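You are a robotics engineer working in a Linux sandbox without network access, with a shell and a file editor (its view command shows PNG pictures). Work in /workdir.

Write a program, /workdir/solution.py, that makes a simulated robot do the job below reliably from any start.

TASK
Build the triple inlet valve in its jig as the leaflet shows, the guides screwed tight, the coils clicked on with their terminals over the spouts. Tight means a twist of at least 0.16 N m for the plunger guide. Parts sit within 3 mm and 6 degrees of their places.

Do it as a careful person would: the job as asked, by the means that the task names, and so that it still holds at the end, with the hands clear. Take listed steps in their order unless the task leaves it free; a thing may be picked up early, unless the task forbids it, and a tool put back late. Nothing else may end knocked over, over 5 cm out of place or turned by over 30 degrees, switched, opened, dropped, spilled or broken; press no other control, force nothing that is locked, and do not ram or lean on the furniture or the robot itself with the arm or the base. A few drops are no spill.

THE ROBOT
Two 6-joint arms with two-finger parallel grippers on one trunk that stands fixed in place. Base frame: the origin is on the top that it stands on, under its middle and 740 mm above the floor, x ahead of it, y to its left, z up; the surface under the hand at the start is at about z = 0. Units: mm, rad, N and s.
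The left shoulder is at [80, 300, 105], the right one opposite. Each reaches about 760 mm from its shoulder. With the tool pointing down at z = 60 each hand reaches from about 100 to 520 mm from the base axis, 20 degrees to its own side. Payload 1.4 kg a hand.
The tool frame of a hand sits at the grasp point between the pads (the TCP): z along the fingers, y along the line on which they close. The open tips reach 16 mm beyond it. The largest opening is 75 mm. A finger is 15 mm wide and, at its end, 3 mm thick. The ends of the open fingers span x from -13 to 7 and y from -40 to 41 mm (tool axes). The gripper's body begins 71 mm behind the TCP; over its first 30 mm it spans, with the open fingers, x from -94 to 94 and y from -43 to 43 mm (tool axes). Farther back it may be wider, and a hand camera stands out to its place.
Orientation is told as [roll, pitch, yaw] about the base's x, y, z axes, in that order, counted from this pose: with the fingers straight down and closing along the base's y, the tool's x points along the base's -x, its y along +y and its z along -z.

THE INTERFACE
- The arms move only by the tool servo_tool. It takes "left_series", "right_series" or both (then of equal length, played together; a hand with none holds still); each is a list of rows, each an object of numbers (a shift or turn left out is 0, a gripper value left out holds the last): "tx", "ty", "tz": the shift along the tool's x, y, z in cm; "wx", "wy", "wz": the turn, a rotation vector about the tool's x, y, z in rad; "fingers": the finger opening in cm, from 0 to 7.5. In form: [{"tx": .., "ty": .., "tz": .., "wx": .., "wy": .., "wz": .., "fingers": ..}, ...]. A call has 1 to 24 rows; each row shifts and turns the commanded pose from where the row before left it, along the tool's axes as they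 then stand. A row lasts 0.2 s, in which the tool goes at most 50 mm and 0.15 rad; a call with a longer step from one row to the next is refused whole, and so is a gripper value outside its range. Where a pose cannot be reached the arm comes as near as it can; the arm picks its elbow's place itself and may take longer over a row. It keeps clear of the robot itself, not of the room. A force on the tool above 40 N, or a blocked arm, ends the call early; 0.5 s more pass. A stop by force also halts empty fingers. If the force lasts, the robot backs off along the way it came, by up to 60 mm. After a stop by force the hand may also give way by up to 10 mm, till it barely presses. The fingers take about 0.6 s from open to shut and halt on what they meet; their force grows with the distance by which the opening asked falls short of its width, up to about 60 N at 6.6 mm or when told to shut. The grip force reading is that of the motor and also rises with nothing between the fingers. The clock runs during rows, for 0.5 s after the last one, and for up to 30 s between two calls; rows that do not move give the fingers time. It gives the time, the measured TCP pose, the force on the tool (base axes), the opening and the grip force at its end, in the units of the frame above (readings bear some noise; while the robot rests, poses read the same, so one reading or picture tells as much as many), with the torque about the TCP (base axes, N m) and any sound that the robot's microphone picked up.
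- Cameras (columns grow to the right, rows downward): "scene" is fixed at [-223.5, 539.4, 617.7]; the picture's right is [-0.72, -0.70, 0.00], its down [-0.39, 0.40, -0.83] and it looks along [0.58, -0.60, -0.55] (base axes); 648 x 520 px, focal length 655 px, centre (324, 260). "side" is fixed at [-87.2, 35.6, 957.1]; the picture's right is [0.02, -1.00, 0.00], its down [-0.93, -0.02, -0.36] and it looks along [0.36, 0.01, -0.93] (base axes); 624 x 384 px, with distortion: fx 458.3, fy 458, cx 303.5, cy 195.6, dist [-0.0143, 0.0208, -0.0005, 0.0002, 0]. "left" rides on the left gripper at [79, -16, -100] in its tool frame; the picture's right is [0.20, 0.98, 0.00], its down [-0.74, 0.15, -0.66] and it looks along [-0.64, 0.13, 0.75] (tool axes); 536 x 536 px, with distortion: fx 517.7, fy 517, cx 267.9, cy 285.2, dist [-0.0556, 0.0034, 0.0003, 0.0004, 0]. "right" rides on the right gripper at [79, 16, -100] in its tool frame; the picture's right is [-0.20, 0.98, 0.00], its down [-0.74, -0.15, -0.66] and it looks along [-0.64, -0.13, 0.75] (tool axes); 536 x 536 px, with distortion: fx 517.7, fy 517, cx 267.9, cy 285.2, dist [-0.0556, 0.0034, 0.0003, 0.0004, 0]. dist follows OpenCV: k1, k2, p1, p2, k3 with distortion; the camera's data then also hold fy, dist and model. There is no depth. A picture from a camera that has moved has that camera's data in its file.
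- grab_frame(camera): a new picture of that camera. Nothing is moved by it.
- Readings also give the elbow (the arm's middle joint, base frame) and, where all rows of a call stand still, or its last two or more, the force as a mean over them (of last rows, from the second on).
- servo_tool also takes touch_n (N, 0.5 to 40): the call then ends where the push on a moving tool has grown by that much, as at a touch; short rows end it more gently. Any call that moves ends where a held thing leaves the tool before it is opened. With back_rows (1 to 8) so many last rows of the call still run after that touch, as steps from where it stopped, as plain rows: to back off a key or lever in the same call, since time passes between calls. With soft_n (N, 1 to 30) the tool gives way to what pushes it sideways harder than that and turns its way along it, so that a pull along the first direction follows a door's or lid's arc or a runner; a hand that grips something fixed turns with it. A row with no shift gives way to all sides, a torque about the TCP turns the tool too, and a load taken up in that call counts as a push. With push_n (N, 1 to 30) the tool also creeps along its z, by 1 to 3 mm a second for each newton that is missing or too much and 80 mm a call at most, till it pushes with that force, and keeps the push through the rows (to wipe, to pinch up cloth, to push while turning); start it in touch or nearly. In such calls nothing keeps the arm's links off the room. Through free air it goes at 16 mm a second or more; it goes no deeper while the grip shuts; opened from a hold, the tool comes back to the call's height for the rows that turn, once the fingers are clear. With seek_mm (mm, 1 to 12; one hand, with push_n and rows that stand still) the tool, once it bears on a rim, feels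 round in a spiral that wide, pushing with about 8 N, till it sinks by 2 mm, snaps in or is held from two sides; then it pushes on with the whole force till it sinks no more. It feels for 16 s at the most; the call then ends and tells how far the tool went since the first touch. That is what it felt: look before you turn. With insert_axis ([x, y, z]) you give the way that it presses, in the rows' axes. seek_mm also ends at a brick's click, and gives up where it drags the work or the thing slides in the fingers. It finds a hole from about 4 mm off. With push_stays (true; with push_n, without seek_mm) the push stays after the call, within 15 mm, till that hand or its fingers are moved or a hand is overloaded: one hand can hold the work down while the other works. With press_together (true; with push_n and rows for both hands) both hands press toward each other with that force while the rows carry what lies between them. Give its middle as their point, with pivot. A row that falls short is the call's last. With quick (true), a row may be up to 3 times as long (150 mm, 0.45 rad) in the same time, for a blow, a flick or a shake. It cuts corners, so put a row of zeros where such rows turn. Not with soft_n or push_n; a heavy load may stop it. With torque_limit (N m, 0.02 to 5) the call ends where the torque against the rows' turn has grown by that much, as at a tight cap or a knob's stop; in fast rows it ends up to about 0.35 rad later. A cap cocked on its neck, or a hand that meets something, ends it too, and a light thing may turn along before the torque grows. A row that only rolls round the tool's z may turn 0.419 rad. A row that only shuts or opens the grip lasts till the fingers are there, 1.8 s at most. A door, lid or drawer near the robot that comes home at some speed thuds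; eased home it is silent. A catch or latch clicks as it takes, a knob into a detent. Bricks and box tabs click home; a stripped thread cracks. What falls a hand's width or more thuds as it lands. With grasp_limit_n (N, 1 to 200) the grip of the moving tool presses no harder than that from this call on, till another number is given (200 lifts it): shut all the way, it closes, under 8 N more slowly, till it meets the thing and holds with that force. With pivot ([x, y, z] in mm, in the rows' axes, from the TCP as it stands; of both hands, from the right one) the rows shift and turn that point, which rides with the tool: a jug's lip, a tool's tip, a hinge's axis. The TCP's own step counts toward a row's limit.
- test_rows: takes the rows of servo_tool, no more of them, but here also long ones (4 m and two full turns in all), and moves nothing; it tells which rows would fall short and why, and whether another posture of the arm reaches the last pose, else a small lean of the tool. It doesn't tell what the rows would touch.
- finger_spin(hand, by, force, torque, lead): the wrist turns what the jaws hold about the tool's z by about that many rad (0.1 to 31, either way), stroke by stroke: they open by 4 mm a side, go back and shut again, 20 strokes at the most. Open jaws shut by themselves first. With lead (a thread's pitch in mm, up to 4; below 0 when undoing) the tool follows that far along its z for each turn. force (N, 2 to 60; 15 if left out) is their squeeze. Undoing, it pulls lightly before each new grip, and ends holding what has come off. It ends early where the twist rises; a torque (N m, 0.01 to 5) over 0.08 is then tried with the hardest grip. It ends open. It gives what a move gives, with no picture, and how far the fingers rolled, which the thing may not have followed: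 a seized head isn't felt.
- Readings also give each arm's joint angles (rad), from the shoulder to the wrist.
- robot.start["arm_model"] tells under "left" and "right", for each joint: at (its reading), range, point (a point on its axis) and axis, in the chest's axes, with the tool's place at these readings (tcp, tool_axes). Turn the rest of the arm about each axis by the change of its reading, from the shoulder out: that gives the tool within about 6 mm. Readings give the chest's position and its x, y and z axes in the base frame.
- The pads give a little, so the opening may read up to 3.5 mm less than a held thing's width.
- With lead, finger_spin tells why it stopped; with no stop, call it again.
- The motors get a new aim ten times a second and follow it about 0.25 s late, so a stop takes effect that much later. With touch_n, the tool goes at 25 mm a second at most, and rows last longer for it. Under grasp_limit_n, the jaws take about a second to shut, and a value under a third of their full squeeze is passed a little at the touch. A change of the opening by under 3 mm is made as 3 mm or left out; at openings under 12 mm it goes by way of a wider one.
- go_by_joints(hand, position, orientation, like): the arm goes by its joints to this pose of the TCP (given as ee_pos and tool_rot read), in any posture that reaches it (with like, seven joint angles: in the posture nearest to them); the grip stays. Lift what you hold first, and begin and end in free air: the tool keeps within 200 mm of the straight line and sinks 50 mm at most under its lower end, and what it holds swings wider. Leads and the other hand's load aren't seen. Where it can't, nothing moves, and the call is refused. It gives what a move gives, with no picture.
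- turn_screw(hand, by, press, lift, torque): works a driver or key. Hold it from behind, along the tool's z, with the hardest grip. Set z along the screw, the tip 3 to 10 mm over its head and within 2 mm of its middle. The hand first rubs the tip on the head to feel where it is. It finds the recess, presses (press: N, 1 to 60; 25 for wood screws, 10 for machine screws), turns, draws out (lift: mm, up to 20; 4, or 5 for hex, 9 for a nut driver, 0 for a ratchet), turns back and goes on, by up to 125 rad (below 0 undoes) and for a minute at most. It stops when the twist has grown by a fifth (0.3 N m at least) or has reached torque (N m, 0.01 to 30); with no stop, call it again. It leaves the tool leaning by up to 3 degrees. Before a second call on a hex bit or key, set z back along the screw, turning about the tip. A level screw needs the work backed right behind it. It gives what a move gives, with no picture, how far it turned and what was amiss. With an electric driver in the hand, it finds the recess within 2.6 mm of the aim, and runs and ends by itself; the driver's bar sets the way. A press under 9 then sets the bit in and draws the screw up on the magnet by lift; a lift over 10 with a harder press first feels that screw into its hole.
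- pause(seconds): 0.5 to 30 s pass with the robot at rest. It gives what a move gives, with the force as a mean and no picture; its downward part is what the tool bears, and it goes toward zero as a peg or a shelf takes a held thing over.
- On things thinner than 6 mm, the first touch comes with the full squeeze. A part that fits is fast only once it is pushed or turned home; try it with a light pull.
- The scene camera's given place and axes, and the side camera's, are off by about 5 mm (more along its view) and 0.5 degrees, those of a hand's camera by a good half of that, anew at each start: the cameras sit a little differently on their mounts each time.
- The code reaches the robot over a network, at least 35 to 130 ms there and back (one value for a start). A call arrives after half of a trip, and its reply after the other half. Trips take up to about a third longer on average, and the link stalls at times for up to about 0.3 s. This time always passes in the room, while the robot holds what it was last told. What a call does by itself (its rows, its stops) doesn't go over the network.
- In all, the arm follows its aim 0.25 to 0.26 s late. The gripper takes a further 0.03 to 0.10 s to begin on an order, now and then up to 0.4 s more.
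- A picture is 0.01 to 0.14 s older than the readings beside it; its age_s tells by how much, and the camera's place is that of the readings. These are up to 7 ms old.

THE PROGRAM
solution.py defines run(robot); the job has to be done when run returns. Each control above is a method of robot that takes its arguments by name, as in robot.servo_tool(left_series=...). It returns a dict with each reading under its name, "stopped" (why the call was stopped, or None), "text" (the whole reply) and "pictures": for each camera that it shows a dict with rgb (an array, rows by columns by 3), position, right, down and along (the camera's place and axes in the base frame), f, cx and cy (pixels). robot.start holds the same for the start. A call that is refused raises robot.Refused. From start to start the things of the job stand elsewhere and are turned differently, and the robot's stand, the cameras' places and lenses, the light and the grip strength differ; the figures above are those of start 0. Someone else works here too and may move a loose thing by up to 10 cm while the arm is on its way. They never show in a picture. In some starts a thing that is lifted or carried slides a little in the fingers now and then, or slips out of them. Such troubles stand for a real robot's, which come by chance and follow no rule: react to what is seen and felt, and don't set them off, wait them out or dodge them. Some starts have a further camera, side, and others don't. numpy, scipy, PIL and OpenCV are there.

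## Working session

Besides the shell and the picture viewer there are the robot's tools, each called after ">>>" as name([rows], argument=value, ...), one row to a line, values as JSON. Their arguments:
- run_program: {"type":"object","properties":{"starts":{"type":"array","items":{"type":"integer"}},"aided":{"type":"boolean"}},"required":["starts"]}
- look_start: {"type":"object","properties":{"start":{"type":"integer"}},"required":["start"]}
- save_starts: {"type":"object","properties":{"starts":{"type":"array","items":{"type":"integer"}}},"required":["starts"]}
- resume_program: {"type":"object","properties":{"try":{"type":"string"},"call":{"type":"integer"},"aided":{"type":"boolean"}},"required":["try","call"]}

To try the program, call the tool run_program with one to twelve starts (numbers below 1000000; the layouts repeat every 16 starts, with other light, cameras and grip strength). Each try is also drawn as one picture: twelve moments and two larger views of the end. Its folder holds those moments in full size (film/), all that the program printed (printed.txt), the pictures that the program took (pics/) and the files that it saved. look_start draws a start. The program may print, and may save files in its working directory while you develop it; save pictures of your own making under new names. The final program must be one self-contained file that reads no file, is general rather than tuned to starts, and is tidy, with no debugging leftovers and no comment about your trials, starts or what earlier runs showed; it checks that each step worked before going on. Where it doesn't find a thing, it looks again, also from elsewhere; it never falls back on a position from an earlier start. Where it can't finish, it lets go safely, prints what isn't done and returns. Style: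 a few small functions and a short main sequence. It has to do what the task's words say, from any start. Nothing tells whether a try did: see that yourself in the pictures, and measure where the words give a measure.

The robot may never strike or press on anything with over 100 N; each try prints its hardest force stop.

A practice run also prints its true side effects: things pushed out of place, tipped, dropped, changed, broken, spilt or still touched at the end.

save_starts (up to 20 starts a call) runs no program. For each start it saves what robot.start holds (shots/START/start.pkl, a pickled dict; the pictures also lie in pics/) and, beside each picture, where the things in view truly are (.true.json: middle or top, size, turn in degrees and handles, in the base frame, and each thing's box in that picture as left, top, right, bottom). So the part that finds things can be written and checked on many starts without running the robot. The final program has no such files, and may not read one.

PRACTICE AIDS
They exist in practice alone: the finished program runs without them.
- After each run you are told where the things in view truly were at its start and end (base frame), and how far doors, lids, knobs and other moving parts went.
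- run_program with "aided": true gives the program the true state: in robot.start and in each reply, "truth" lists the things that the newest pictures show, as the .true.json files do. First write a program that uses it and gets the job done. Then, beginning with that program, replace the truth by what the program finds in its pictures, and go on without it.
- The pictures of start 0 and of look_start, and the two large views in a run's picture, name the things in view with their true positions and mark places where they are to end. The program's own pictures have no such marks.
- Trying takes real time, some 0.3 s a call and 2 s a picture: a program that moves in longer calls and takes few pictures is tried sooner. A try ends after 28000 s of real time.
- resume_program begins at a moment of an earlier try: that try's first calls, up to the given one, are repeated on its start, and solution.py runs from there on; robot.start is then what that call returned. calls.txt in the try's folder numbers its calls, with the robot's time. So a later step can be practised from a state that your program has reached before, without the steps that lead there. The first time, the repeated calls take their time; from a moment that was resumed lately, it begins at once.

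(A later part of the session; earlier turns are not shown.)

```bash
cd /workdir && cat src/k_handle.py src/l_task.py src/m_main.py
```

```text
# ---------------------------------------------------------------- picking and placing

def opening_for(cell, grip):
    return grip.width + 6 + 9 * cell.margins


def rise_for(kind):
    """How far the hand has to rise from a grip for its fingers to clear the thing."""
    return kind.height - apply(kind.grips[0].holds[0], 16 * Z)[2] + 20


def grip_costs(cell, thing, places, rise=0.0, without=(), kind=None):
    """Costs [place, arm, hold, spin] of holding the thing at these places."""
    kind = kind or thing.kind
    spun, rise = np.array(places)[:, None, None] @ kind.spins, max(rise, rise_for(kind))
    return np.stack([np.concatenate([
        pose_costs(cell, arm, spun @ grip.holds[:, None], opening_for(cell, grip), rise, [thing, *without], grip.margin)
        + grip.bother for grip in kind.grips], 1) for arm in cell.arms], 1)


def seat_costs(cell, thing, places, rise, without=(), kind=None):
    """Like grip_costs, where only the usual grip will do."""
    costs = grip_costs(cell, thing, places, rise, without, kind)
    costs[:, :, len((kind or thing.kind).grips[0].holds):] = np.inf
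    return costs


def neighbours(cell, thing):
    """The large things next to a thing, which help to measure it."""
    return [t for t in cell.all(JIG, RACK, BODY) if t is not thing and norm(t.middle - thing.middle) < t.kind.size + 10]


def reach_for(cell, arm, thing, grip, hold):
    """Brings the open fingers down round a thing, to `hold` in the thing's frame."""
    kind, arm.grip = thing.kind, grip
    arm.set_fingers(opening_for(cell, grip))
    travel(cell, arm, arm.solve(shift(z=rise_for(kind)) @ thing.pose @ hold), rise_for(kind))
    for height in (rise_for(kind) - 14, 0):
        if not look(cell, arm, *neighbours(cell, thing), thing)[-1]:
            cell.lose(thing)
            raise Trouble("the " + kind.name + " is not where it was")
        if not height and cell.margins < 1:
            arm.settle(shift(z=rise_for(kind) - 14) @ thing.pose @ hold, 0.8, 2)
        arm.glide(shift(z=height) @ thing.pose @ hold)


def is_gripping(arm):
    return arm.grip.width / 3 - 0.5 < arm.opening < arm.grip.width + 3


def close_on(cell, arm, thing, hold, within=0.9):
    """Shuts the fingers on a thing; once more if the hand has crept meanwhile."""
    opening = arm.opening
    for tries_left in (2, 1, 0):
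        look(cell, arm, *neighbours(cell, thing), thing)
        arm.settle(thing.pose @ hold, within, within)
        arm.set_fingers(0, arm.grip.squeeze)
        if not is_gripping(arm):
            raise Trouble("the fingers did not close on the " + thing.kind.name)
        if not tries_left or abs((arm.tool - thing.pose @ hold)[2, 3]) < 2 * within:
            return
        arm.set_fingers(opening)


def put_in_hand(thing, held):
    thing.put(held, adjoint(inv(held)) @ spread(0.8, 0.3, 0.8, 1, 1.5, 2) @ adjoint(inv(held)).T)


def pick(cell, arm, thing, grip, hold):
    reach_for(cell, arm, thing, grip, hold)
    close_on(cell, arm, thing, hold)
    arm.load, thing.holder, thing.source = thing, arm, thing.pose
    put_in_hand(thing, step(as_step(inv(arm.tool) @ thing.pose @ hold) * (1, 0, 1, 0, 1, 0)) @ inv(hold))
    arm.glide(shift(z=rise_for(thing.kind)) @ arm.tool, 9)
    check_hold(cell, arm)


def check_hold(cell, arm, *others):
    """Measures the held thing, and the others, in one picture."""
    if look(cell, arm, arm.load, *others)[0] is False or not is_gripping(arm):
        raise Trouble("the " + arm.load.kind.name + " is no longer as it was gripped")


def release(arm):
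    """Opens the fingers a little; less so if they meet something, lest they take it along."""
    arm.set_fingers(arm.grip.width + 9)
    if arm.opening < arm.grip.width + 7:
        arm.set_fingers(arm.opening - 3.2)


def let_go(arm, at, cov, rise, kind=None):
    thing = arm.load
    release(arm)
    arm.load, thing.holder, thing.kind = None, None, kind or thing.kind
    thing.put(at, cov)
    arm.glide(shift(z=rise) @ arm.tool, 9)


def free_spots(cell, thing, count):
    """Some places on the table that lie well within reach and away from everything else."""
    spots = np.c_[cell.dice.uniform((110, -430), (430, 430), (600, 2)), np.full(600, 5.0)]
    reaches = np.array([norm(spots[:, :2] - arm.chain.base[:2]) for arm in cell.arms]).min(0)
    room = np.min([t.distance(spots) for t in cell.things if t is not thing] + [norm(spots) - 110], 0) - thing.kind.size
    good = np.argsort((50 - room).clip(0) + (abs(reaches - 300) - 90).clip(0), kind="stable")[:count]
    return [shift(*spot[:2]) for spot in spots[good[room[good] > 15]]]


def around(spots, count):
    return [spot @ turn(Z * yaw) for spot in spots for yaw in np.arange(count) * 2 * np.pi / count]


def fetch(cell, thing, places, there):
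    """Picks a thing up for one of the places, whose grip costs are `there`; returns arm, place and spin.

    Where no grip suits both ends, the thing is first moved to a spot from which one does."""
    kind = thing.kind
    for _ in range(4):
        here = grip_costs(cell, thing, [thing.pose])
        goals, ends, costs = places, there, here.min(-1) + there.min(-1)
        if costs.min() > there.min() + here.min() + 7 or np.isinf(costs.min()):
            spots = around(free_spots(cell, thing, 12), 1 if kind.is_round else 8)
            via = grip_costs(cell, thing, spots)
            onward = (via.min(-1) + there.min((0, -1))).min((1, 2), keepdims=True)
            relay = here.min(-1) + via.min(-1) + onward.clip(max=200) + 5
            if relay.min() < costs.min():
                goals, ends, costs = spots, via, relay
        if np.isinf(costs.min()):
            raise Unreachable("the " + kind.name + " cannot be gripped where it is")
        place, side, which = best(costs)
        arm, start, (grip, hold) = cell.arms[side], kind.spins[here[0, side, which].argmin()], kind.holds[which]
        spin = kind.spins[ends[place, side, which].argmin()] @ inv(start)
        pick(cell, arm, thing, grip, start @ hold)
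        if goals is places:
            return arm, place, spin
        set_down(cell, arm, goals[place] @ spin)
    raise Trouble("the " + kind.name + " cannot be brought to its place")


def set_down(cell, arm, place, kind=None, rests=None):
    """Puts the held thing on the table; it may come to rest otherwise than it is let go."""
    thing, rise = arm.load, rise_for(kind or arm.load.kind)
    travel(cell, arm, arm.solve(shift(z=rise) @ place @ inv(thing.pose)), rise)
    look(cell, arm, thing, *cell.all(JIG))
    arm.glide(shift(z=8) @ place @ inv(thing.pose))
    arm.glide(shift(z=-0.5) @ place @ inv(thing.pose), 4, free=False)
    let_go(arm, place if rests is None else rests, spread(4, 4, 0.2, 0.2, 0.2, 4), rise, kind)


# ---------------------------------------------------------------- the steps of the job

SEATED = spread(0.8, 0.8, 0.15, 0.2, 0.2, 0.5)


def offset_from(thing, seat):
    """How far a thing is beside its seat, and above it."""
    x, y, z = apply(inv(seat), thing.world[:3, 3])
    return np.hypot(x, y), z


def insert(cell, arm, seat, entry, supports, aim=0.4):
    """Lines the held thing up over its seat and lowers it from the height `entry`, where it meets the rim.

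    `seat` is a function, for the seat moves with every new picture of its supports."""
    thing = arm.load

    def above(height):
        return shift(z=height) @ seat() @ inv(thing.pose)

    travel(cell, arm, arm.solve(above(entry + 14)), entry + 14)
    for _ in range(4):
        check_hold(cell, arm, *supports)
        arm.glide(above(entry + 4))
        for _ in range(4):
            check_hold(cell, arm, *supports)
            beside, height = offset_from(thing, seat())
            if beside < 1.25 * aim and abs(height - entry - 2.5) < 1.5:
                break
            arm.settle(above(entry + 2.5), aim, point=thing.pose[:3, 3])
        for height in (*np.arange(entry - 3, 0, -8), 0, -2.5, -5):
            arm.glide(above(height), 4, free=False)
            if not 1 < offset_from(thing, seat())[1] < height + 6.5:
                break
        check_hold(cell, arm, *supports)
        beside, height = offset_from(thing, seat())
        if beside < 3.5 and height < 3:
            return
        arm.glide(shift(z=entry + 8 - height) @ arm.tool, 6)
    raise Trouble("the " + thing.kind.name + " does not go into its place")


def into_rack(cell, arm, hole):
    rack = cell.all(RACK)[0]
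    offset = inv(rack.pose) @ hole
    insert(cell, arm, lambda: rack.pose @ offset, 11, [rack], 0.6)
    let_go(arm, rack.pose @ offset, IN_RACK, rise_for(PLUNGER))


def rack_up(cell, plunger):
    """Takes a lying plunger with a leaning hand and stands it in a free hole of the rack."""
    others = [t for t in cell.all(PLUNGER, LYING_PLUNGER) if t is not plunger]
    holes = around([hole for hole in rack_holes(cell) if all(t.distance(apply(hole, 14 * Z))[0] > 6 for t in others)], 24)
    if not holes:
        raise Trouble("the rack has no free hole")
    places = np.array(holes) @ inv(LYING_PLUNGER.lie)
    arm, place, _ = fetch(cell, plunger, places, seat_costs(cell, plunger, places, 30))
    plunger.kind, plunger.source = PLUNGER, holes[place]
    put_in_hand(plunger, plunger.pose @ LYING_PLUNGER.lie)
    into_rack(cell, arm, holes[place])


def stand_up(cell, thing, there):
    """Takes a lying part with a leaning hand and sets it down so that it drops upright."""
    upright, lie, spots = thing.kind.upright, thing.kind.lie, free_spots(cell, thing, 12)
    onward = (grip_costs(cell, thing, spots, kind=upright).min(-1) + there.min(-1)).min((1, 2)).clip(max=60)
    stands, tilts = around(spots, 8), np.radians([14, 24])
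    tipped = [shift(z=1 - apply(T, upright.corners)[:, 2].min()) @ T for T in map(turn, np.outer(tilts, lie[1, :3]))]
    places = [stand @ T @ inv(lie) for stand in stands for T in tipped]
    extra = np.add.outer(np.repeat(onward, 8), 8 * tilts).reshape(-1, 1, 1, 1)
    arm, place, _ = fetch(cell, thing, places, seat_costs(cell, thing, places, 55) + extra)
    set_down(cell, arm, places[place], upright, stands[place // len(tilts)])


THREAD_START, THREAD_END, THREAD_PITCH = 32.2, 26.0, 2.0
COLLAR = GUIDE.grips[0]
UPRIGHT = COLLAR.holds[0]
TIGHT = 0.4  # N m as read: the 0.16 that is asked for, the wrist's friction and a reserve


def stroke_spins(cell, arm, guide):
    """The longest clockwise run of spins through which the upright hand can turn a guide."""
    tools = guide.pose @ GUIDE.spins @ UPRIGHT
    order = np.argsort(arm.solve(tools)[:, 5])
    able = pose_costs(cell, arm, tools[order], COLLAR.width + 9, without=[guide], margin=1.5) < 9
    return max((list(run) for ok, run in itertools.groupby(order, dict(zip(order, able)).get) if ok), key=len, default=[])


def swing(arm, guide, angles, lead=0.0, **options):
    """Turns the upright hand about a guide's axis; with a lead it follows the thread and bears on it."""
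    sink = np.array([shift(z=lead * ((angle - angles[0]) / (2 * np.pi) - 0.6)) for angle in angles])
    return arm.follow(arm.solve(guide.pose @ sink @ turns(Z, angles) @ UPRIGHT), free=not lead, **options)


def spin_of(arm, guide, angles):
    """The angle by which the hand stands turned about a guide, within a run of angles."""
    middle = np.mean(angles)
    return middle + yaw_of(turn(Z * -middle) @ inv(guide.pose) @ arm.tool @ inv(UPRIGHT))


def tighten(arm, guide, angles):
    """Turns on in small steps with the hardest grip; tells whether the twist was reached."""
    for angle in np.arange(spin_of(arm, guide, angles), angles[-1], -2.5 * DEG)[1:24]:
        swing(arm, guide, np.array([angle]), THREAD_PITCH, grasp_limit_n=200)
        if arm.reply[arm.hand + "_torque"][2] > TIGHT:
            return True
    return False


def screw_on(cell, guide, body):
    """Runs a guide down its thread, stroke by stroke, and tightens it."""
    runs = [stroke_spins(cell, arm, guide) for arm in cell.arms]
    side = int(len(runs[1]) > len(runs[0]))
    arm, spins = cell.arms[side], runs[side]
    costs = grip_costs(cell, guide, [guide.pose])[0, side][:, spins]
    if len(spins) < 4 or np.isinf(costs.min()):
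        raise Unreachable("no room to turn the plunger guide")
    hold, start = best(costs + 0.05 * np.arange(len(spins)))
    angles = np.unwrap(np.array(spins) * 15 * DEG)
    reach_for(cell, arm, guide, COLLAR, turn(Z * angles[start]) @ COLLAR.holds[hold])
    for _ in range(10 + 120 // len(spins)):
        arm.set_fingers(COLLAR.width + 9)
        swing(arm, guide, np.linspace(spin_of(arm, guide, angles), angles[0], 16), pace=42)
        close_on(cell, arm, guide, turn(Z * angles[0]) @ UPRIGHT, 1.1)
        height = offset_from(guide, body.pose)[1]
        near_end = height + THREAD_PITCH * (angles[-1] - angles[0]) / (2 * np.pi) < THREAD_END + 1
        whole = swing(arm, guide, angles, THREAD_PITCH, pace=20 if near_end else 42, torque_limit=0.15)
        sunk = min(THREAD_PITCH * (angles[0] - spin_of(arm, guide, angles)) / (2 * np.pi), height - THREAD_END)
        guide.put(guide.pose @ shift(z=-sunk), spread(0.7, 0.7, 0.4, 0.2, 0.2, 0.5))
        if not whole and height - sunk < THREAD_END + 1.5 and tighten(arm, guide, angles):
            arm.set_fingers(COLLAR.width + 9)
            arm.glide(shift(z=rise_for(GUIDE)) @ guide.pose @ turn(Z * spin_of(arm, guide, angles)) @ COLLAR.holds[hold], 9)
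            return arm
    raise Trouble("the plunger guide does not become tight")




STIFFNESS = np.array([80, 80, 80, 20, 10, 10.0])  # N m / rad


def click(arm, coil):
    """Presses the held coil straight down, harder step by step, till it is heard to snap on."""
    for force in range(4, 37, 4):
        if not arm.snapped:
            points, axes = arm.chain.joints(arm.q)
            torques = np.cross(axes, coil.world[:3, 3] - points) @ Z * -force / 1000
            arm.send([arm.q + arm.led(0) + torques / STIFFNESS] * 3)
    if not arm.snapped:
        raise Trouble("the coil does not click on")


def easiest(cell, kind):
    """The loose part of a kind that is easiest to grip."""
    loose = [thing for thing in cell.things if thing.kind.upright is kind and not thing.done]
    return min(loose, key=lambda t: grip_costs(cell, t, [t.pose]).min() + cell.dice.uniform(0, 2))


def confirm(cell, arm, thing, seat, supports):
    """Checks that a thing that was let go sits in its seat, from elsewhere if need be."""
    for tries_left in (2, 1, 0):
        if look(cell, arm, *supports, thing, least=0.43)[-1]:
            twist = 0 if thing.kind.is_round else yaw_of(inv(seat()) @ thing.pose)
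            if offset_from(thing, seat())[0] < 2 and abs(twist) < 4 * DEG:
                thing.done = True
                return
        elif not tries_left:
            cell.lose(thing)
        if tries_left:
            arm = go_and_see(cell, thing.middle, (170, 210))
    raise Trouble("the " + thing.kind.name + " does not sit in its place")


def fit(cell, kind, seat, entry, supports):
    """Takes a loose part, puts it into its seat and checks it there."""
    thing = easiest(cell, kind)
    there = seat_costs(cell, thing, [seat()], entry + 14, supports, kind)
    if thing.kind is LYING_PLUNGER:
        rack_up(cell, thing)
    elif thing.kind is not kind:
        stand_up(cell, thing, there)
    arm, _, spin = fetch(cell, thing, [seat()], there)
    arm.snapped = False
    insert(cell, arm, lambda: seat() @ spin, entry, supports)
    if kind is COIL:
        click(arm, thing)
    let_go(arm, seat() @ spin, SEATED, rise_for(kind))
    confirm(cell, arm, thing, seat, supports)


def stack(cell, y):
    """The jig, the body and what has been fitted to the body's cup at y."""
    body = cell.all(BODY)[0]
    return [*cell.all(JIG), body, *(t for t in cell.all(DIAPHRAGM, PLUNGER, GUIDE)
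                                    if t.done and offset_from(t, body.pose @ shift(0, y))[0] < 10)]


def fit_body(cell):
    jig = cell.all(JIG)[0]
    fit(cell, BODY, lambda: jig.pose @ shift(z=8), 12, [jig])


def fit_diaphragm(cell, y):
    below = stack(cell, y)
    fit(cell, DIAPHRAGM, lambda: below[1].pose @ shift(0, y, 26), 8, below)


def fit_plunger(cell, y):
    below = stack(cell, y)
    fit(cell, PLUNGER, lambda: pose(below[1].pose[:3, :3], apply(below[2].pose, 10 * Z)), 9.2, below)


def fit_guide(cell, y):
    below = stack(cell, y)
    fit(cell, GUIDE, lambda: below[1].pose @ shift(0, y, THREAD_START), 35, below)
    for enclosed in below[2:]:
        cell.things.remove(enclosed)


def screw_guide(cell, y):
    jig, body, guide = stack(cell, y)
    arm = screw_on(cell, guide, body)
    guide.put(body.pose @ shift(0, y, THREAD_END) @ turn(Z * yaw_of(inv(body.pose) @ guide.pose)), SEATED)
    confirm(cell, arm, guide, lambda: body.pose @ shift(0, y, THREAD_END), [jig, body])


def fit_coil(cell, y):
    below = stack(cell, y)
    fit(cell, COIL, lambda: pose(below[1].pose[:3, :3], apply(below[2].pose, 24.6 * Z)), 26, below)


CUPS = {"right": -PITCH, "middle": 0.0, "left": PITCH}
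STEPS = [("put the valve body in the jig", fit_body, ())] + [
    (words.format(cup), action, (y,))
    for stage in ([("put in the {} diaphragm", fit_diaphragm)], [("put in the {} plunger", fit_plunger)],
                  [("set on the {} guide", fit_guide), ("screw the {} guide tight", screw_guide)],
                  [("click on the {} coil", fit_coil)])
    for cup, y in CUPS.items() for words, action in stage]


def put_away(cell, arm):
    """Puts the held thing back where it came from, or on a free spot."""
    thing = arm.load
    spots = list(thing.source @ thing.kind.spins)
    spots += [] if thing.kind is PLUNGER else around(free_spots(cell, thing, 8), 12)
    rise(arm, 40)
    costs = pose_costs(cell, arm, spots @ inv(thing.pose), arm.grip.width + 9, 50, [thing], -3)
    spot = spots[np.argmin(costs)]
    if thing.kind is PLUNGER:
        into_rack(cell, arm, spot)
    else:
        set_down(cell, arm, spot)


def free_hands(cell):
    """Puts down what the hands hold, or notes it as lost, and lifts them clear."""
    for arm in cell.arms:
        for _ in range(3):
            if arm.load and is_gripping(arm):
                with contextlib.suppress(Trouble):
                    put_away(cell, arm)
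        if arm.load:
            cell.lose(arm.load)
            arm.load = None
        if arm.tool[2, 3] < 115:
            if arm.grip and arm.opening < arm.grip.width + 5:
                release(arm)
            rise(arm, 50)
        if arm.opening < 70 and clearance(cell, arm, arm.q[None], 75).min() > 10:
            arm.set_fingers(75)


def rise(arm, height):
    """Lifts the hand straight up, as far as the arm allows."""
    path = arm.solve(np.array([shift(z=z) @ arm.tool for z in np.arange(5, height + 1, 5)]))
    path = list(itertools.takewhile(lambda q: arm.chain.leeway(q) > 0, path))
    if path:
        arm.follow(path, 8)


def persist(cell, action, arguments):
    """Does a step; after a mishap it frees the hands, finds the parts again and starts the step otherwise."""
    cell.margins, patience = 1.0, 8.0
    for arm in cell.arms:
        arm.shunned = []
    while True:
        try:
            find_parts(cell)
            return action(cell, *arguments)
        except Unreachable as trouble:
            cell.margins, patience, reason = 0.75 * cell.margins, patience - 0.4, trouble
        except Trouble as trouble:
            patience, reason = 0 if isinstance(trouble, Missing) else patience - 1, trouble
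            for arm in cell.arms:
                if norm(arm.q - parked(arm)) > 0.2:
                    arm.shunned.append(arm.q)
        free_hands(cell)
        if patience <= 0:
            raise reason


def run(robot):
    cell, steps = Cell(robot), list(STEPS)
    try:
        survey(cell)
        while steps:
            persist(cell, *steps[0][1:])
            steps.pop(0)
    except (Trouble, robot.Refused) as trouble:
        print(f"Stopped, as {trouble}. Not done:", "; ".join(words for words, *_ in steps))
    for arm in cell.arms:
        with contextlib.suppress(Trouble):
            travel(cell, arm, parked(arm))
```

```bash
cd /workdir && cat src/h_measure.py src/d_parts.py; cat dev/x_probe.py; cat dev/t18.py; cat dev/st.py; cat dev/t19.py
```

```text
# ---------------------------------------------------------------- measuring with a hand's camera

FIT_NOISE = spread(0.1, 0.1, 0.1, 0.1, 0.1, 0.1)
ON_TABLE = spread(8, 8, 0.2, 0.2, 0.2, 10)
LEAST_SCORE = {JIG: 0.6, RACK: 0.55, LEAFLET: 0.6, BODY: 0.28, PLUNGER: 0.3}


def hand_view(arm):
    view = View(arm.robot.grab_frame(camera=arm.hand)["pictures"][arm.hand])
    view.screened[int(view.project(apply(inv(arm.mount), (8, 0, -58)))[1]):] = 1
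    view.pose = arm.tool @ arm.mount
    return view


def fit_mount(arm):
    """Where the camera truly sits, from the open fingers in its picture: score and pose."""
    view, parts, guess = hand_view(arm), fingers_model(arm.opening), inv(arm.mount)
    fit, _, score = refine(view, parts, slide(view, parts, guess, 30)[1], guess,
                           adjoint(arm.mount) @ spread(2.5, 2.5, 2.5, 0.4, 0.4, 0.4) @ adjoint(arm.mount).T,
                           widths=(5, 4, 3, 2, 1, 1))
    return score, inv(fit)


def screens_for(cell, arm, thing, camera):
    """The solids that may hide a thing, in the camera's frame."""
    found = placed(inv(arm.mount), fingers_model(arm.opening - 1) + fingers_model(arm.opening + 3))
    ray = thing.middle - camera[:3, 3]
    for other in cell.things:
        to = other.middle - camera[:3, 3]
        apart = np.arccos(np.clip(unit(ray) @ unit(to), -1, 1))
        if other is not thing and apart < thing.kind.size / norm(ray) + other.kind.size / norm(to):
            if norm(to) - other.kind.size < norm(ray) + thing.kind.size:
                found += placed(inv(camera) @ other.world, other.parts)
    return found


def fit_model(view, thing, guess, cov, screens):
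    """The best fit near a guess: score, change of pose and its covariance. None if the thing is out of view."""
    J = view.outline(thing.parts, guess, screens, gap=10.0)[3]
    if len(J) < 8:
        return None
    doubt = np.sqrt(np.percentile(np.sum(J @ cov * J, 1), 80))
    starts, widths = [guess], (2.5, 1.5, 1, 1)
    if doubt > 3:
        draws = np.random.default_rng(0).multivariate_normal(np.zeros(6), cov, 10 * (doubt > 8), check_valid="ignore")
        slid = [slide(view, thing.parts, guess @ step(draw), 3 * doubt + 4, screens) for draw in (np.zeros(6), *draws, *-draws)]
        starts = [start for _, start in sorted(slid, key=lambda found: -found[0])[:3]]
        widths = (5, 4, 3, 2, 1.5, 1, 1) if doubt > 12 else (3, 2, 1.5, 1, 1)
    fits = []
    for start in starts:
        fit, after, score = refine(view, thing.parts, start, guess, cov, screens, widths)
        change = as_step(inv(guess) @ fit)
        fits.append((score * (change @ np.linalg.solve(cov, change) < 30), change, after))
    return max(fits, key=first)


def measure(cell, arm, view, thing, least=0.0):
    """Fits a thing where it is expected in the picture, and learns from it.

    Tells whether it is there, or None if the picture cannot tell."""
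    camera, belief = arm.tool @ arm.mount, cell.belief
    guess, screens = inv(camera) @ thing.world, screens_for(cell, arm, thing, camera)
    H = np.zeros((6, len(belief.cov)))
    H[:, thing.slot] = np.eye(6)
    if not thing.holder:
        H[:, arm.slot] = -adjoint(inv(thing.pose) @ arm.tool) @ arm.sensitivity()
    score = 0.0
    for stir, gain in thing.stirs:
        size_error = (0.3 if gain == 1 else 0.12) * (3 if thing.squashed else 1)
        depth = np.r_[inv(guess)[:3, 3] * size_error / thing.kind.size, 0, 0, 0]
        cov = H @ belief.cov @ H.T + stir + FIT_NOISE + np.outer(depth, depth)
        found = fit_model(view, thing, guess, cov, screens)
        if found is None:
            return None
        if found[0] >= gain * score:
            (score, change, after), before, slack = found, cov, stir
        if score > 0.62:
            break
    thing.fit = guess @ step(change), score, change, slack.max() > 2 * thing.stirs[0][0].max(), 0, screens
    if score < max(least, LEAST_SCORE.get(thing.kind, 0.4)):
        return False
    belief.cov[np.ix_(thing.slot, thing.slot)] += slack
    blur = np.linalg.inv(np.linalg.inv(after) - np.linalg.inv(before) + 1e-6 * np.eye(6)) + np.diag((0.04 * change) ** 2)
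    belief.learn(H, before, np.linalg.inv(np.linalg.inv(blur) + np.linalg.inv(before)), change)
    return True


def look(cell, arm, *things, least=0.0):
    """Takes a picture and measures the things in it; tells for each whether it was seen."""
    view = hand_view(arm)
    return [measure(cell, arm, view, thing, least * (thing is things[-1])) for thing in things]


def viewpoints(cell, arm, point, ranges):
    """Tool poses that have a point in the free part of the picture, and their costs."""
    sights = arm.mount[:3, 3] + np.outer(ranges, arm.mount[:3, :3] @ unit(np.array([0, -0.2, 1])))
    leans = (turns(Y, np.radians([-30, -15, 0, 15, 30, 45]))[:, None] @ turns(X, np.radians([-25, 0, 25]))).reshape(-1, 4, 4)
    axes = (turns(Z, np.radians(np.arange(0, 360, 24)))[:, None] @ DOWN @ leans).reshape(-1, 4, 4)
    tools = np.concatenate([shift(*point) @ axes @ shift(*-sight) for sight in sights])
    steep = -(tools @ arm.mount)[:, 2, 2]
    return tools, np.where(steep > 0.5, pose_costs(cell, arm, tools, arm.opening, margin=28) + 4 * (1 - steep), np.inf)


def go_and_see(cell, point, ranges=(215, 270)):
    """Brings either hand's camera to bear on a point, each time a little otherwise; returns the arm."""
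    tools, costs = zip(*(viewpoints(cell, arm, point, ranges) for arm in cell.arms))
    costs = [cost + 0.5 * norm(arm.solve(some) - arm.q) + 3 * (norm(arm.solve(some) - arm.q) < 0.5)
             + cell.dice.uniform(0, 2, len(cost)) for arm, some, cost in zip(cell.arms, tools, costs)]
    if np.isinf(np.min(costs)):
        raise Unreachable("a place on the table cannot be seen")
    side, which = best(np.array(costs))
    travel(cell, cell.arms[side], cell.arms[side].solve(tools[side][which]))
    return cell.arms[side]


def calibrate(cell, arm, jig):
    """Learns the arm's errors by looking at the jig from postures as unlike as may be."""
    tools, costs = viewpoints(cell, arm, jig.middle, (190, 240))
    postures, seen = arm.solve(tools), 0
    novelty = np.full(len(tools), 3.0)
    for _ in range(10):
        posture = postures[np.argmin(0.15 * costs - novelty)]
        with contextlib.suppress(Trouble):
            travel(cell, arm, posture)
            seen += bool(look(cell, arm, jig)[0])
        novelty = np.minimum(novelty, norm((postures - posture) * (1.5, 1.5, 1.5, 1, 1.3, 0.6)) * 2)
        if seen == 5:
            return
    raise Trouble("the jig is not seen by the " + arm.hand + " hand")


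# ---------------------------------------------------------------- the things of the job

PITCH = 55.0
ALONG_X = turn(Y * 90 * DEG)
ALONG_Y = turn(X * -90 * DEG)


def jig_model():
    """The plate with its label, cradles, screws and pin; the spouts are to point along -x."""
    parts = model(box((-49.6, 49.6), (-99.4, 99.4), (0, 8)), box((-48, -36), (-50, 50), (7, 8.05)))
    for s in (1, -1):
        bar = [(75.8, 8), (87.8, 8), (87.8, 20), (78.3, 20), (75.8, 17.4)]
        parts += model(Block([(x, s * y, z) for x in (-28.8, 28.8) for y, z in bar]))
        for t in (1, -1):
            cheek = [(16.8, 8), (28.8, 8), (28.8, 20), (19.3, 20), (16.8, 17.4)]
            parts += model(Block([(t * x, s * y, z) for y in (66.8, 75.8) for x, z in cheek]))
            parts += placed(shift(t * 41, s * 91), model(rod(4.05, 7, 8.2, [2])))
    return parts + placed(shift(-24, -27.5), model(rod(4.95, 8, 19.7)))


def rack_model():
    parts = model(box((-62.4, 62.4), (-17.8, 17.8), (0, 15.8)))
    return parts + [(rod(4, 15, 15.85, [2]), shift(x)) for x in (-40, 0, 40)]


def body_model():
    cup = model(Lathe([(0, 10.5), (14.9, 10.5), (14.9, 24.8), (14.4, 24.9), (14.4, 32.5), (13.2, 33), (11.86, 33),
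                       (11.86, 26), (0, 26)], [2, 6]))
    spout = model(Lathe([(0, 14), (5.35, 14), (5.35, 31.5), (6.2, 31.5), (4.85, 39.1), (0, 39.1)], [3, 4]))
    parts = model(box((-15.8, 15.8), (-75, 75), (0, 10.5)))
    for y in (-PITCH, 0, PITCH):
        parts += placed(shift(0, y), cup) + placed(shift(0, y, 7) @ inv(ALONG_X), spout)
    parts += placed(shift(0, 27.5, 13.3) @ ALONG_X, model(rod(12.5, 9.5, 35.7, [2]), rod(9, 35, 35.8, [2])))
    return parts + placed(shift(0, 0, 13.2) @ ALONG_Y, model(rod(9, -PITCH, PITCH, [])))


def diaphragm_model():
    return model(Lathe([(0, 1.6), (11.1, 1.6), (11.1, 3.3), (9.1, 3.3), (9.1, 4.45), (6, 4.45), (6, 18.8), (4.75, 19.2),
                        (3.4, 18.3), (3.4, 10), (0, 10)], [1, 2, 4, 5, 6, 7]))


def plunger_model():
    """The lower end has a black band."""
    return model(Lathe([(0, 0), (2.3, 0), (3.15, 0.9), (3.15, 4.1), (3.15, 29.1), (2.3, 30.1), (0, 30.1)], [2, 3, 4, 5]))


def guide_model():
    return model(Lathe([(0, 25), (7.5, 25), (7.5, 9.1), (16, 9.1), (16, 0), (17.9, 0), (18.5, 13.7), (10.25, 13.7),
                        (10.25, 24.1), (6, 24.1), (6, 49.4), (4.4, 51.1), (0, 51.1)], [2, 4, 5, 6, 7, 8, 10, 11]))


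def coil_model():
    """The terminals point along -x."""
    parts = model(*(box((-12.4, 12.4), (-14.4, 14.4), zs) for zs in ((0, 0.6), (23.1, 23.6))),
                  rod(6.4, 23, 23.65, [2]), rod(13.1, 0.6, 23.1, [1]), box((-18.9, -10), (-7.8, 7.8), (9.3, 20.4)))
    for s in (1, -1):
        parts += model(box((-8.45, 8.45), (s * 13.4, s * 14.4), (0.6, 23.1)),
                       box((-27.1, -18.9), (s * 3.6, s * 4.4), (11.8, 17.5)))
    return parts


def leaflet_model():
    return model(Block([(x, y, z) for y in (-210, 210) for x, z in ((-96, 0), (96, 0), (0, 265))]))


FINGER = [(7.3, 0, 16), (7.3, 2.85, 16), (-4.65, 0, 16), (-4.65, 2.85, 16),
          (7.55, 0.8, -10.9), (7.55, 7.4, -10.9), (-28.3, 0.8, -10.9), (-28.3, 3, -10.9),
          (8, 3, -48), (7.9, 22.4, -48), (-58.8, 2.85, -48), (-58.8, 10, -48),
          (8, 3, -68), (8, 30, -68), (-94, 3, -68), (-94, 12, -68)]
FINGERS = {side: model(*(Block(np.array(FINGER[i:i + 8]) * (1, side, 1), lines) for i, lines in
                         ((0, [(0, 1), (0, 2), (1, 5), (2, 6)]), (4, [(1, 5), (2, 6)]), (8, [])))) for side in (1, -1)}


def fingers_model(opening):
    return [part for side in (1, -1) for part in placed(shift(0, side * opening / 2), FINGERS[side])]


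Grip = collections.namedtuple("Grip", "width squeeze holds bother margin")


def grips(width, squeeze, tips, middle, yaws, leans, bother=0.0):
    """Tool poses that hold the point `middle` of a part, with the lowest fingertip at the height `tips`."""
    holds = []
    for yaw, lean in itertools.product(np.radians(yaws), np.radians(leans)):
        beyond = (middle[2] - tips - 6 * abs(np.sin(lean))) / np.cos(lean)
        holds.append(shift(*middle) @ turn(Z * yaw) @ DOWN @ turn(Y * lean) @ shift(-0.5, 0, beyond - 16))
    return Grip(width, squeeze, np.array(holds), bother, min(2.5, tips - 2))


def planes_round(corners):
    return np.unique(ConvexHull(corners).equations.round(3), axis=0)


def outside(planes, points):
    return (points @ planes[:, :3].T + planes[:, 3]).max(-1)


class Kind:
    """What is known of a sort of thing: its shape, and the grips that suit it, the usual one first."""

    def __init__(self, name, parts, *grips, is_round=False):
        self.name, self.parts, self.grips, self.is_round = name, parts, grips, is_round
        self.holds = [(grip, hold) for grip in grips for hold in grip.holds]
        self.upright, self.lie, self.rests = self, np.eye(4), [self]
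        self.spins = turns(Z, np.radians(np.arange(0, 360, 15 if is_round else 360)))
        pieces = [apply(at, solid.corners) for solid, at in parts]
        corners = np.vstack(pieces)
        self.corners, self.planes = corners[ConvexHull(corners).vertices], planes_round(corners)
        self.skin = np.vstack([self.corners, *(along_line(a, b, 20)[0] for a, b in
                                               itertools.combinations(pieces[0], 2) if norm(a - b) > 100)])
        self.pieces = [planes_round(piece) for piece in pieces]
        self.middle = (corners.min(0) + corners.max(0)) / 2
        self.size, self.height = norm(corners - self.middle).max(), corners[:, 2].max()

    def lying(self, tilt, along, height, *grips, spin=0):
        """Adds a way of lying: tipped toward x, with the point `along` its axis at this height over the origin."""
        lie = shift(z=height) @ turn(Y * tilt * DEG) @ turn(Z * spin * DEG) @ shift(z=-along)
        kind = Kind(self.name, placed(lie, self.parts), *grips)
        kind.upright, kind.lie = self, lie
        self.rests.append(kind)
        return kind


LEANS = (0, 10, -10, 20, -20, 30, -30, 40, -40)
JIG = Kind("jig", jig_model())
RACK = Kind("rack", rack_model())
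LEAFLET = Kind("leaflet", leaflet_model())
BODY = Kind("valve body", body_model(), grips(29, 35, 24.5, 30 * Z, range(0, 360, 30), LEANS))
DIAPHRAGM = Kind("diaphragm", diaphragm_model(), grips(12, 3, 10.5, 15.5 * Z, [0], (*LEANS, 47, -47)), is_round=True)
PLUNGER = Kind("plunger", plunger_model(), grips(6, 20, 17, 24 * Z, [0], LEANS), is_round=True)
GUIDE = Kind("plunger guide", guide_model(), grips(20.5, 35, 16.5, 21.5 * Z, [0], LEANS), is_round=True)
COIL = Kind("coil", coil_model(), grips(28.8, 55, 8, 16 * Z, (0, 180), (*LEANS, 25, -25)),
            grips(40, 10, 9, (-7, 0, 15), (90, 270), LEANS, 8))
STEEP = (*LEANS, 35, -35, 44, -44)
LYING_GUIDE = GUIDE.lying(109, 7, 20, grips(37, 25, 12, 20 * Z, (0, 180), STEEP),
                          grips(12, 25, 5, (30, 0, 10), [0], (0, 10, 20, 30, 40), 8))
LYING_PLUNGER = PLUNGER.lying(90, 16, 3.15, grips(6, 20, 0.4, 3.15 * Z, (0, 180), (*STEEP, 48, -48)))
DIAPHRAGM.lying(108, 11, 8.1, grips(12, 3, 3, 8.1 * Z, (0, 180), STEEP))
COIL.lying(90, 12, 13.1, grips(28.8, 40, 5, 13 * Z, (0, 180), STEEP))
COIL.lying(90, 12, 14.4, grips(40, 10, 6, (0, -7, 14.4), (0, 180), STEEP), spin=90)
COIL.lying(90, 12, 14.4, grips(40, 10, 6, (0, 7, 14.4), (0, 180), STEEP), spin=-90)

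def run(robot):
  try:
    cell=Cell(Spy(robot)); rng=np.random.default_rng(int(abs(robot.start['left_ee_pos'][0]*10+robot.start['right_ee_pos'][2]*1000))); out=[]
    cell.floor=-99
    for arm in cell.arms: arm.follow([folded(arm,0)],42); arm.follow([parked(arm)],42)
    for arm in cell.arms:
      s=np.sign(arm.chain.base[1])
      for opening,swing in ((75,-60),(20,-60),(20,-100)):
        arm.follow([folded(arm,0)],42); arm.follow([folded(arm,swing*DEG)],42); arm.set_fingers(opening); q0=arm.q.copy(); n=0
        while n<110:
            P=np.c_[rng.uniform(-40,200,400),rng.uniform(-300,300,400),rng.uniform(10,110,400)]
            T=np.array([shift(*p)@turn(Z*rng.uniform(0,6.3))@DOWN@turn(Y*rng.uniform(-.8,.8)) for p in P]); Q=arm.chain.solve(T); Q=Q[arm.chain.leeway(Q)>.05]
            for q in Q:
                up=arm.chain.solve(shift(z=60)@arm.chain.frames(q)[-1])
                if arm.chain.leeway(up)<.03 or not -25<clearance(cell,arm,q[None],opening,floor=-99)[0]<25: continue
                path=np.vstack([np.linspace(q0,up,15)[1:],np.linspace(up,q,5)[1:]]); poses=[arm.command,*arm.chain.frames(path)[-1]]
                rows=[dict(zip(("tx","ty","tz","wx","wy","wz"),(as_step(inv(a)@b)*(.1,.1,.1,1,1,1)).tolist())) for a,b in zip(poses,poses[1:])]
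                try: r=robot.test_rows(**{arm.hand+'_series':rows})
                except robot.Refused as e: note('refused',e); continue
                if not out: note({k:str(v)[:300] for k,v in r.items()})
                out.append((arm.hand,opening,q0,path,r['text'],cell.other(arm).q)); n+=1
                if n>=110: break
      arm.follow([folded(arm,0)],42); arm.follow([parked(arm)],42)
    for a in cell.arms: a.reply={}
    pickle.dump(out,open('probe.pkl','wb')); checkpoint(cell,'x')
  except Exception: note(traceback.format_exc()); print('CRASH')
exec(open('/workdir/dev/st.py').read())
import re,collections
c=state('036_start5',26); o=pickle.load(open('/workdir/runs/036_start5/probe.pkl','rb'))
rows=[]
for hand,opening,q0,path,text,qo in o:
    m=re.search(r'\(row (\d+): ([^;]*);(?: short by ([\d.]+))?',text); k=int(m[1])-1 if m else len(path); why=m[2][-22:] if m else ''
    for i in range(max(0,min(k,len(path))-3),min(k+1,len(path))): rows.append((hand,opening,path[i],i==k,why if i==k else '',float(m[3] or 0) if i==k else 0,qo))
def feats(hand,opening,q,qo):
    a=c.arms[hand=='right']; b=c.other(a); fr=a.chain.frames(q); fo=b.chain.frames(qo); Ls=link_spheres(fr); O=np.vstack(link_spheres(fo)+[moved(fo[-1],hand_spheres(b,75))]); T=trunk(c); feet=T[len(POLE):]
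    H=moved(fr[-1],hand_spheres(a,opening)); H7=moved(fr[-1],hand_spheres(a,75)); g=gaps_between
    return dict(hp=g(H,POLE),hp7=g(H7,POLE),hf=g(H,feet),hf7=g(H7,feet),l1=g(Ls[1],POLE),l2=g(Ls[2],POLE),l3=g(Ls[3],POLE),l4=g(Ls[4],POLE),own=g(H,np.vstack(Ls[:2])),own7=g(H7,np.vstack(Ls[:2])),oth=g(H,O),oth7=g(H7,O),lo=g(np.vstack(Ls[1:]),O))
F=[feats(r[0],r[1],r[2],r[6]) for r in rows]; keys=list(F[0]); A=np.array([[f[k] for k in keys] for f in F]); bad=np.array([r[3] for r in rows]); op=np.array([r[1] for r in rows])
print(collections.Counter(r[4] for r in rows))
for o_ in (75,20): print('allowed: lowest',o_,{k:np.sort(A[~bad&(op==o_),i])[[0,2,8]].round().astype(int).tolist() for i,k in enumerate(keys)})
mine=A[:,[keys.index(k) for k in 'hp hf l1 l2 l3 l4 own oth lo'.split()]].min(1)
print(keys)
for i in np.argsort(-mine*bad)[:34]: print(rows[i][0][0],rows[i][1],rows[i][4][-12:],rows[i][5],'mine',round(mine[i]),{k:int(v) for k,v in F[i].items() if v<mine[i]+22 and v<45})
pickle.dump((rows,keys,A),open('/workdir/dev/probe_f.pkl','wb'))
exec(open('/workdir/dev/lib.py').read())
def state(run,n):
    class U(pickle.Unpickler):
        def persistent_load(s,k): return None if k=='robot' else eval(k,globals())
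    c=U(open(glob.glob(f'/workdir/runs/{run}*')[0]+f'/state_{n}.pkl','rb')).load()
    c.margins=1.0; return c
exec(open('/workdir/dev/st.py').read())
c=state('035_start104',163); t=[t for t in c.all(DIAPHRAGM) if not t.done][0]
for m in (1,.6,.2):
  c.margins=m; C=grip_costs(c,t,[t.pose])[0]
  for side in (0,1):
    a=c.arms[side]; print(m,a.hand,np.isfinite(C[side]).sum())
    for k in np.argsort(C[side].ravel())[:3]:
        h,s=np.unravel_index(k,C[side].shape)
        if np.isinf(C[side,h,s]): break
        T=t.pose@t.kind.spins[s]@t.kind.holds[h][1]; q=a.solve(np.array([T,shift(z=rise_for(DIAPHRAGM))@T]))
        print('   ',C[side,h,s].round(1),h,s,q[0],a.chain.leeway(q).min().round(2),clearance(c,a,q,opening_for(c,t.kind.grips[0]),[t]).round().tolist())
```

```bash
cd /workdir && ls runs | tail -12; ls runs/037_start120 runs/037_start120/film | head -50; ls shots 2>/dev/null | head -30; cat dev/ov.py; cat build.py; cat dev/x_log.py | head -80; cat dev/x_full.py
```

```text
035_start89
036_start5
037_start105
037_start112
037_start120
037_start136
037_start152
037_start168
037_start65
037_start94
037_start96
037_start98
runs/037_start120:
calls.txt
film
film.png
log.txt
o
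pics
printed.txt
solution.py
state_130.pkl
state_160.pkl
state_190.pkl
state_58.pkl

runs/037_start120/film:
00_0s.png
01_17s.png
02_28s.png
03_72s.png
04_100s.png
05_130s.png
06_166s.png
07_223s.png
08_282s.png
09_390s.png
10_482s.png
11_576s.png
0
1
10
11
12
13
14
15
2
3
4
5
6
64
7
72
8
9
import sys,cv2,numpy as np,glob
sys.path.insert(0,'/workdir/dev'); from mont import mont
d=glob.glob(f'/workdir/runs/{sys.argv[1]}*')[0]; crop=int(sys.argv[2]); ims=[]
for n in sys.argv[3:]:
    im=cv2.imread(f'{d}/o/{int(n):04d}.jpg')
    if crop: im=im[400-crop//2:400+crop//2,402-crop//2:402+crop//2]
    im=cv2.resize(im,(480,480),interpolation=cv2.INTER_AREA); cv2.putText(im,n,(4,16),0,.6,(0,255,255),2); ims.append(im)
mont(ims,'/workdir/dev/m.png',min(4,len(ims)) if len(ims)!=6 else 3)
import sys,glob,base64,zlib
mods=sorted(glob.glob('/workdir/src/[a-z]_*.py'))
s=''.join(open(f).read() for f in mods)
res='RESUME=None\n'
for t in sys.argv[1:]:
    if '@' in t:
        r,n=t.split('@'); d=glob.glob(f'/workdir/runs/{r}*')[0]
        res=f"RESUME=({base64.b64encode(zlib.compress(open(f'{d}/state_{n}.pkl','rb').read()))!r},{n})\n"
    else: s+='\n\n'+open(f'/workdir/dev/{t}.py').read()
if sys.argv[1:]: s+='\n'+res
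open('/workdir/solution.py','w').write(s.rstrip('\n')+'\n')
compile(s,'solution.py','exec'); print(len(s.split('\n')),'lines')
import pickle,time,os,traceback
np.set_printoptions(suppress=True,precision=2,linewidth=200)
_f=open('log.txt','w'); _t0=time.time(); _S=dict(n=0,pic=0,truth=None,clock=0,depth=0); os.makedirs('o',exist_ok=True)
def note(*a): print(f"[{_S['n']:4d} {time.time()-_t0:5.0f}s]"+' '*_S['depth'],*a,file=_f,flush=True)
def six(v): return '('+' '.join(f'{x:.1f}' for x in np.r_[v[:3],np.degrees(v[3:])])+')'
class Spy:
    def __init__(s,r): s.r=r; s.start=r.start; s.Refused=r.Refused
    def __getattr__(s,k):
        def f(**a):
            r=getattr(s.r,k)(**a); _S['n']+=1
            if r.get('truth'): _S['truth']=r['truth']
            if k=='grab_frame': _S['raw']=r['pictures'][a['camera']]
            else:
                extra=[l for l in r['text'].split('\n') if not l.startswith(('left_','right_','chest','clock','truth')) and l.strip() and 'joints allow' not in l]
                if r.get('stopped') or extra: note('   >>',k,{x:y for x,y in a.items() if 'series' not in x},r.get('stopped'),' | '.join(extra)[:330])
            return r
        return f
_measure=measure
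def measure(cell,arm,view,thing,*a,**k):
    thing.fit=None; ok=_measure(cell,arm,view,thing,*a,**k)
    if not hasattr(view,'im'):
        view.im=cv2.resize(np.uint8(255*(view.rgb[:,:,::-1]/255).clip(0,1)**.7),None,fx=1.5,fy=1.5,interpolation=cv2.INTER_CUBIC); view.n=_S['n']; view.keep=[]
    if thing.fit:
        fit,score,ch,doubt,m,scr=thing.fit
        note(f"  see {thing.kind.name[:9]}{'*' if thing.holder else ''} {'ok' if ok else 'NO'} s={score:.2f} {'WIDE' if doubt else ''}",six(ch))
        for p in view.outline(thing.parts,fit,scr,gap=4)[1]: cv2.circle(view.im,tuple(np.int32((p*1.5+.25)*16)),13,(255,0,255) if ok else (0,0,255),-1,cv2.LINE_AA,4)
        view.keep.append((thing.kind.name,thing.kind.upright.rests.index(thing.kind),bool(thing.holder),fit,score,ok))
        cv2.imwrite(f'o/{view.n:04d}.jpg',view.im[::-1,::-1],[1,88])
        pickle.dump(dict(pic={**_S['raw'],'rgb':cv2.imencode('.jpg',_S['raw']['rgb'],[1,95])[1]},fits=view.keep,mount=arm.mount,opening=arm.opening,hand=arm.hand,tool=arm.tool),open(f'o/{view.n:04d}.pkl','wb'))
    else: note('  see',thing.kind.name,'out of view')
    return ok
_settle=Arm.settle
def _s(self,goal,*a,**k):
    n=_S['n']; e=lambda:six(np.r_[apply(self.tool,k.get('point',(0,0,16)))-apply(goal,k.get('point',(0,0,16))),as_step(self.tool@inv(goal))[3:]]); e0=e()
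    r=_settle(self,goal,*a,**k); note('  settle',e0,'->',e(),_S['n']-n); return r
Arm.settle=_s
_glide=Arm.glide
def _g(self,goal,*a,**k):
    r=_glide(self,goal,*a,**k); note('  glide',goal[:3,3].round(0),'err',six(np.r_[self.tool[:3,3]-goal[:3,3],as_step(self.tool@inv(goal))[3:]]),'F',self.reply[self.hand+'_force']); return r
Arm.glide=_g
_sf=Arm.set_fingers
def _sf2(self,o,*a,**k):
    p=self.tool[:3,3]; r=_sf(self,o,*a,**k); note('  fingers',o,'->',self.opening,self.reply[self.hand+'_grip_force'],'crept',self.tool[:3,3]-p); return r
Arm.set_fingers=_sf2
def _d(x):
    if isinstance(x,Thing): return f'{x.kind.name}@{x.middle.round(0)}'
    if isinstance(x,Arm): return x.hand
    if isinstance(x,(str,int,float)): return str(x)[:12]
    if isinstance(x,np.ndarray) and x.shape==(6,): return str(x)
    return ''
def traced(name):
    f=globals()[name]
    def g(*a,**k):
        note(name,*filter(None,map(_d,a))); _S['depth']+=1
        try: return f(*a,**k)
        except Trouble as e: note('!! TROUBLE in',name,':',e); raise
        finally: _S['depth']-=1
    globals()[name]=g
def truth_things(cell):
    T={}
    for t in cell.robot.start['truth']: T[(t['name'],*t['centre'])]=t
    pl=np.array([t['centre'] for t in T.values() if t['name']=='plunger']); c=pl.mean(0)
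    cell.add(JIG,shift(c[0]-10,c[1]+165),np.eye(6)*1e-10); cell.add(RACK,shift(c[0],c[1]),spread(5,5,.1,.1,.1,2))
    for t in T.values():
        P=shift(*t['centre'][:2])@turn(Z*(t['yaw']+90)*DEG); n=t['name']
        if n=='leaflet': cell.add(LEAFLET,P,ON_TABLE)
        elif n=='plunger': cell.add(PLUNGER,P@shift(z=5),spread(5,5,.3,1,1,1))
        elif n=='plunger guide': cell.add(LYING_GUIDE,P@turn(Z*-90*DEG)@shift(-17.5),ON_TABLE)
        elif n=='coil': cell.add(COIL,P@shift(7),ON_TABLE)
        elif n=='diaphragm': cell.add(DIAPHRAGM,P,ON_TABLE)
        else: cell.add(BODY,P@shift(1),ON_TABLE)
def say_truth(cell,*names):
    for cam in ('side',): cell.robot.grab_frame(camera=cam)
    j=cell.all(JIG)[0].pose[:3,3]
    note('TRUTH',[(t['name'],t['centre'],t['yaw'],t['tilt']) for t in _S['truth'] if t['name'] in names and abs(t['centre'][0]-j[0])<40 and abs(t['centre'][1]-j[1])<90])
import io,base64,zlib
_names={id(v):k for k,v in list(globals().items()) if isinstance(v,(Kind,type)) and (isinstance(v,Kind) or k in('Cell','Arm','Thing','Belief','Chain'))}
_names.update({id(g):f'{k}.grips[{i}]' for k,v in list(globals().items()) if isinstance(v,Kind) for i,g in enumerate(v.grips)})
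class _P(pickle.Pickler):
    def persistent_id(s,o): return 'robot' if isinstance(o,Spy) else _names.get(id(o))
for n in 'survey calibrate find_parts search_at'.split(): traced(n)
_id=identify
def identify(cell,arm,view,kind,place):
    n=len(cell.belief.owners); t0=time.time(); r=_id(cell,arm,view,kind,place); t=cell.belief.owners[n]; cam=arm.tool@arm.mount
    note('identify',kind.name,place.round(),r,f'{time.time()-t0:.1f}s',sorted({f'{s:.2f}@{kind.rests.index(k)}:{np.degrees(yaw_of(a)):.0f}' for s,k,a in t.fits})[::-1]); return r
def report(cell):
    T={}
    for t in cell.robot.start['truth']: T[(t['name'],*t['centre'])]=t
    for th in cell.things:
        c=[t for t in T.values() if t['name']==th.kind.name]
        if not c: note('REPORT',th.kind.name,th.middle.round(),round(np.degrees(yaw_of(th.pose)),1)); continue
        t=min(c,key=lambda t:norm(th.middle-t['centre'])); note('REPORT',th.kind.name,th.middle.round(),(th.middle-t['centre']).round(),'' if th.kind.is_round else round((np.degrees(yaw_of(th.pose))-t['yaw']-(0 if th.kind is LYING_GUIDE else 90)+180)%360-180))

for n in 'reach_for close_on pick let_go set_down fetch stand_up insert screw_on tighten click rack_up confirm free_hands put_away comb_table'.split(): traced(n)
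_off=offset_from
def offset_from(thing,seat):
    r=_off(thing,seat)
    if sys._getframe(1).f_code.co_name in('insert','confirm','screw_on'): note('   offset',(thing.world-seat)[:3,3],f'yaw {np.degrees(yaw_of(inv(seat)@thing.world)):.1f}')
    return r
import sys
_swing=swing
def swing(arm,guide,angles,*a,**k):
    r=_swing(arm,guide,angles,*a,**k); note('   swing',np.degrees(angles[[0,-1]]).round(),r,'tq',arm.reply[arm.hand+'_torque'],'F',arm.reply[arm.hand+'_force'],arm.opening); return r
_persist=persist
def persist(cell,action,arguments):
    note('STEP',action.__name__,arguments); _S['cell']=cell; checkpoint(cell,action.__name__); r=_persist(cell,action,arguments); return r
_run=run
def run(robot):
  global Cell,survey,STEPS
  try:
    if RESUME:
        cell=restore(robot,*RESUME); Cell=lambda r:cell; survey=lambda c:None; STEPS=STEPS[getattr(cell,'stepno',0):]; _run(cell.robot)
    else: _run(Spy(robot))
  except Exception: note(traceback.format_exc()); print('CRASH')
  note('END',__import__('resource').getrusage(0).ru_maxrss//1024,'MB')
_p2=persist
def persist(cell,action,arguments):
    cell.stepno=getattr(cell,'stepno',0); r=_p2(cell,action,arguments); cell.stepno+=1; return r
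_follow=Arm.follow
def _fo(self,path,*a,**k):
    q=self.q; r=_follow(self,path,*a,**k)
    if not r and 'out of reach' in self.reply['text']: note('FOLLOW failed',q,'->',np.array(path),'at',self.q,self.reply[self.hand+'_joint angles'])
    return r
Arm.follow=_fo
```

```bash
cd /workdir && grep -n "test_rows" runs/037_start120/log.txt | sed -n '1,400p' | grep "would meet" | cut -c1-260 | awk 'NR%25==1' | head -20; grep -c test_rows runs/037_start120/log.txt
```

```text
254:[ 194   309s]       >> test_rows {} None right hand would fall short: row 13, 14, 15, 16, 17, 18, 19, 20, 21, 22, 23, 24 (row 13: the arm would meet the robot's body; short by 5.0 mm and 0.0 rad; another posture of the arm reaches the last pose)
311:[ 235   334s]       >> test_rows {} None right hand would fall short: row 23, 24 (row 23: the arm would meet the other arm; short by 51.0 mm and 0.07 rad; another posture of the arm reaches the last pose)
375:[ 275   366s]       >> test_rows {} None right hand would fall short: row 19, 20, 21, 22, 23, 24 (row 19: the arm would meet the robot's body; short by 23.0 mm and 0.035 rad; another posture of the arm reaches the last pose)
428:[ 312   382s]       >> test_rows {} None right hand would fall short: row 9, 10, 11, 12, 13, 14, 15, 16, 17, 18, 19, 20, 21, 22, 23, 24 (row 9: the arm would meet the other arm; short by 10.0 mm and 0.017 rad; another posture of the arm reaches the last po
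481:[ 349   406s]       >> test_rows {} None right hand would fall short: row 11, 12, 13, 14, 15, 16, 17, 18, 19, 20, 21, 22, 23, 24 (row 11: the arm would meet the other arm; short by 6.0 mm and 0.017 rad; another posture of the arm reaches the last pose)
533:[ 385   425s]       >> test_rows {} None left hand would fall short: row 10, 11, 12, 13, 14, 15, 16, 17, 18, 19, 20, 21, 22, 23, 24 (row 10: the arm would meet the robot's body; short by 9.0 mm and 0.105 rad; no clear posture reaches the last pose from her
630:[ 451   472s]       >> test_rows {} None left hand would fall short: row 12, 13, 14, 15, 16, 17, 18, 19, 20, 21, 22, 23, 24 (row 12: the arm would meet the robot's body; short by 11.0 mm and 0.087 rad; no clear posture reaches the last pose from here)
671:[ 484   492s]       >> test_rows {} None right hand would fall short: row 8, 9, 10, 11, 12, 13, 14, 15, 16, 17, 18, 19, 20 (row 8: the arm would meet the other arm; short by 78.0 mm and 0.175 rad; no clear posture reaches the last pose from here; it does w
240
```

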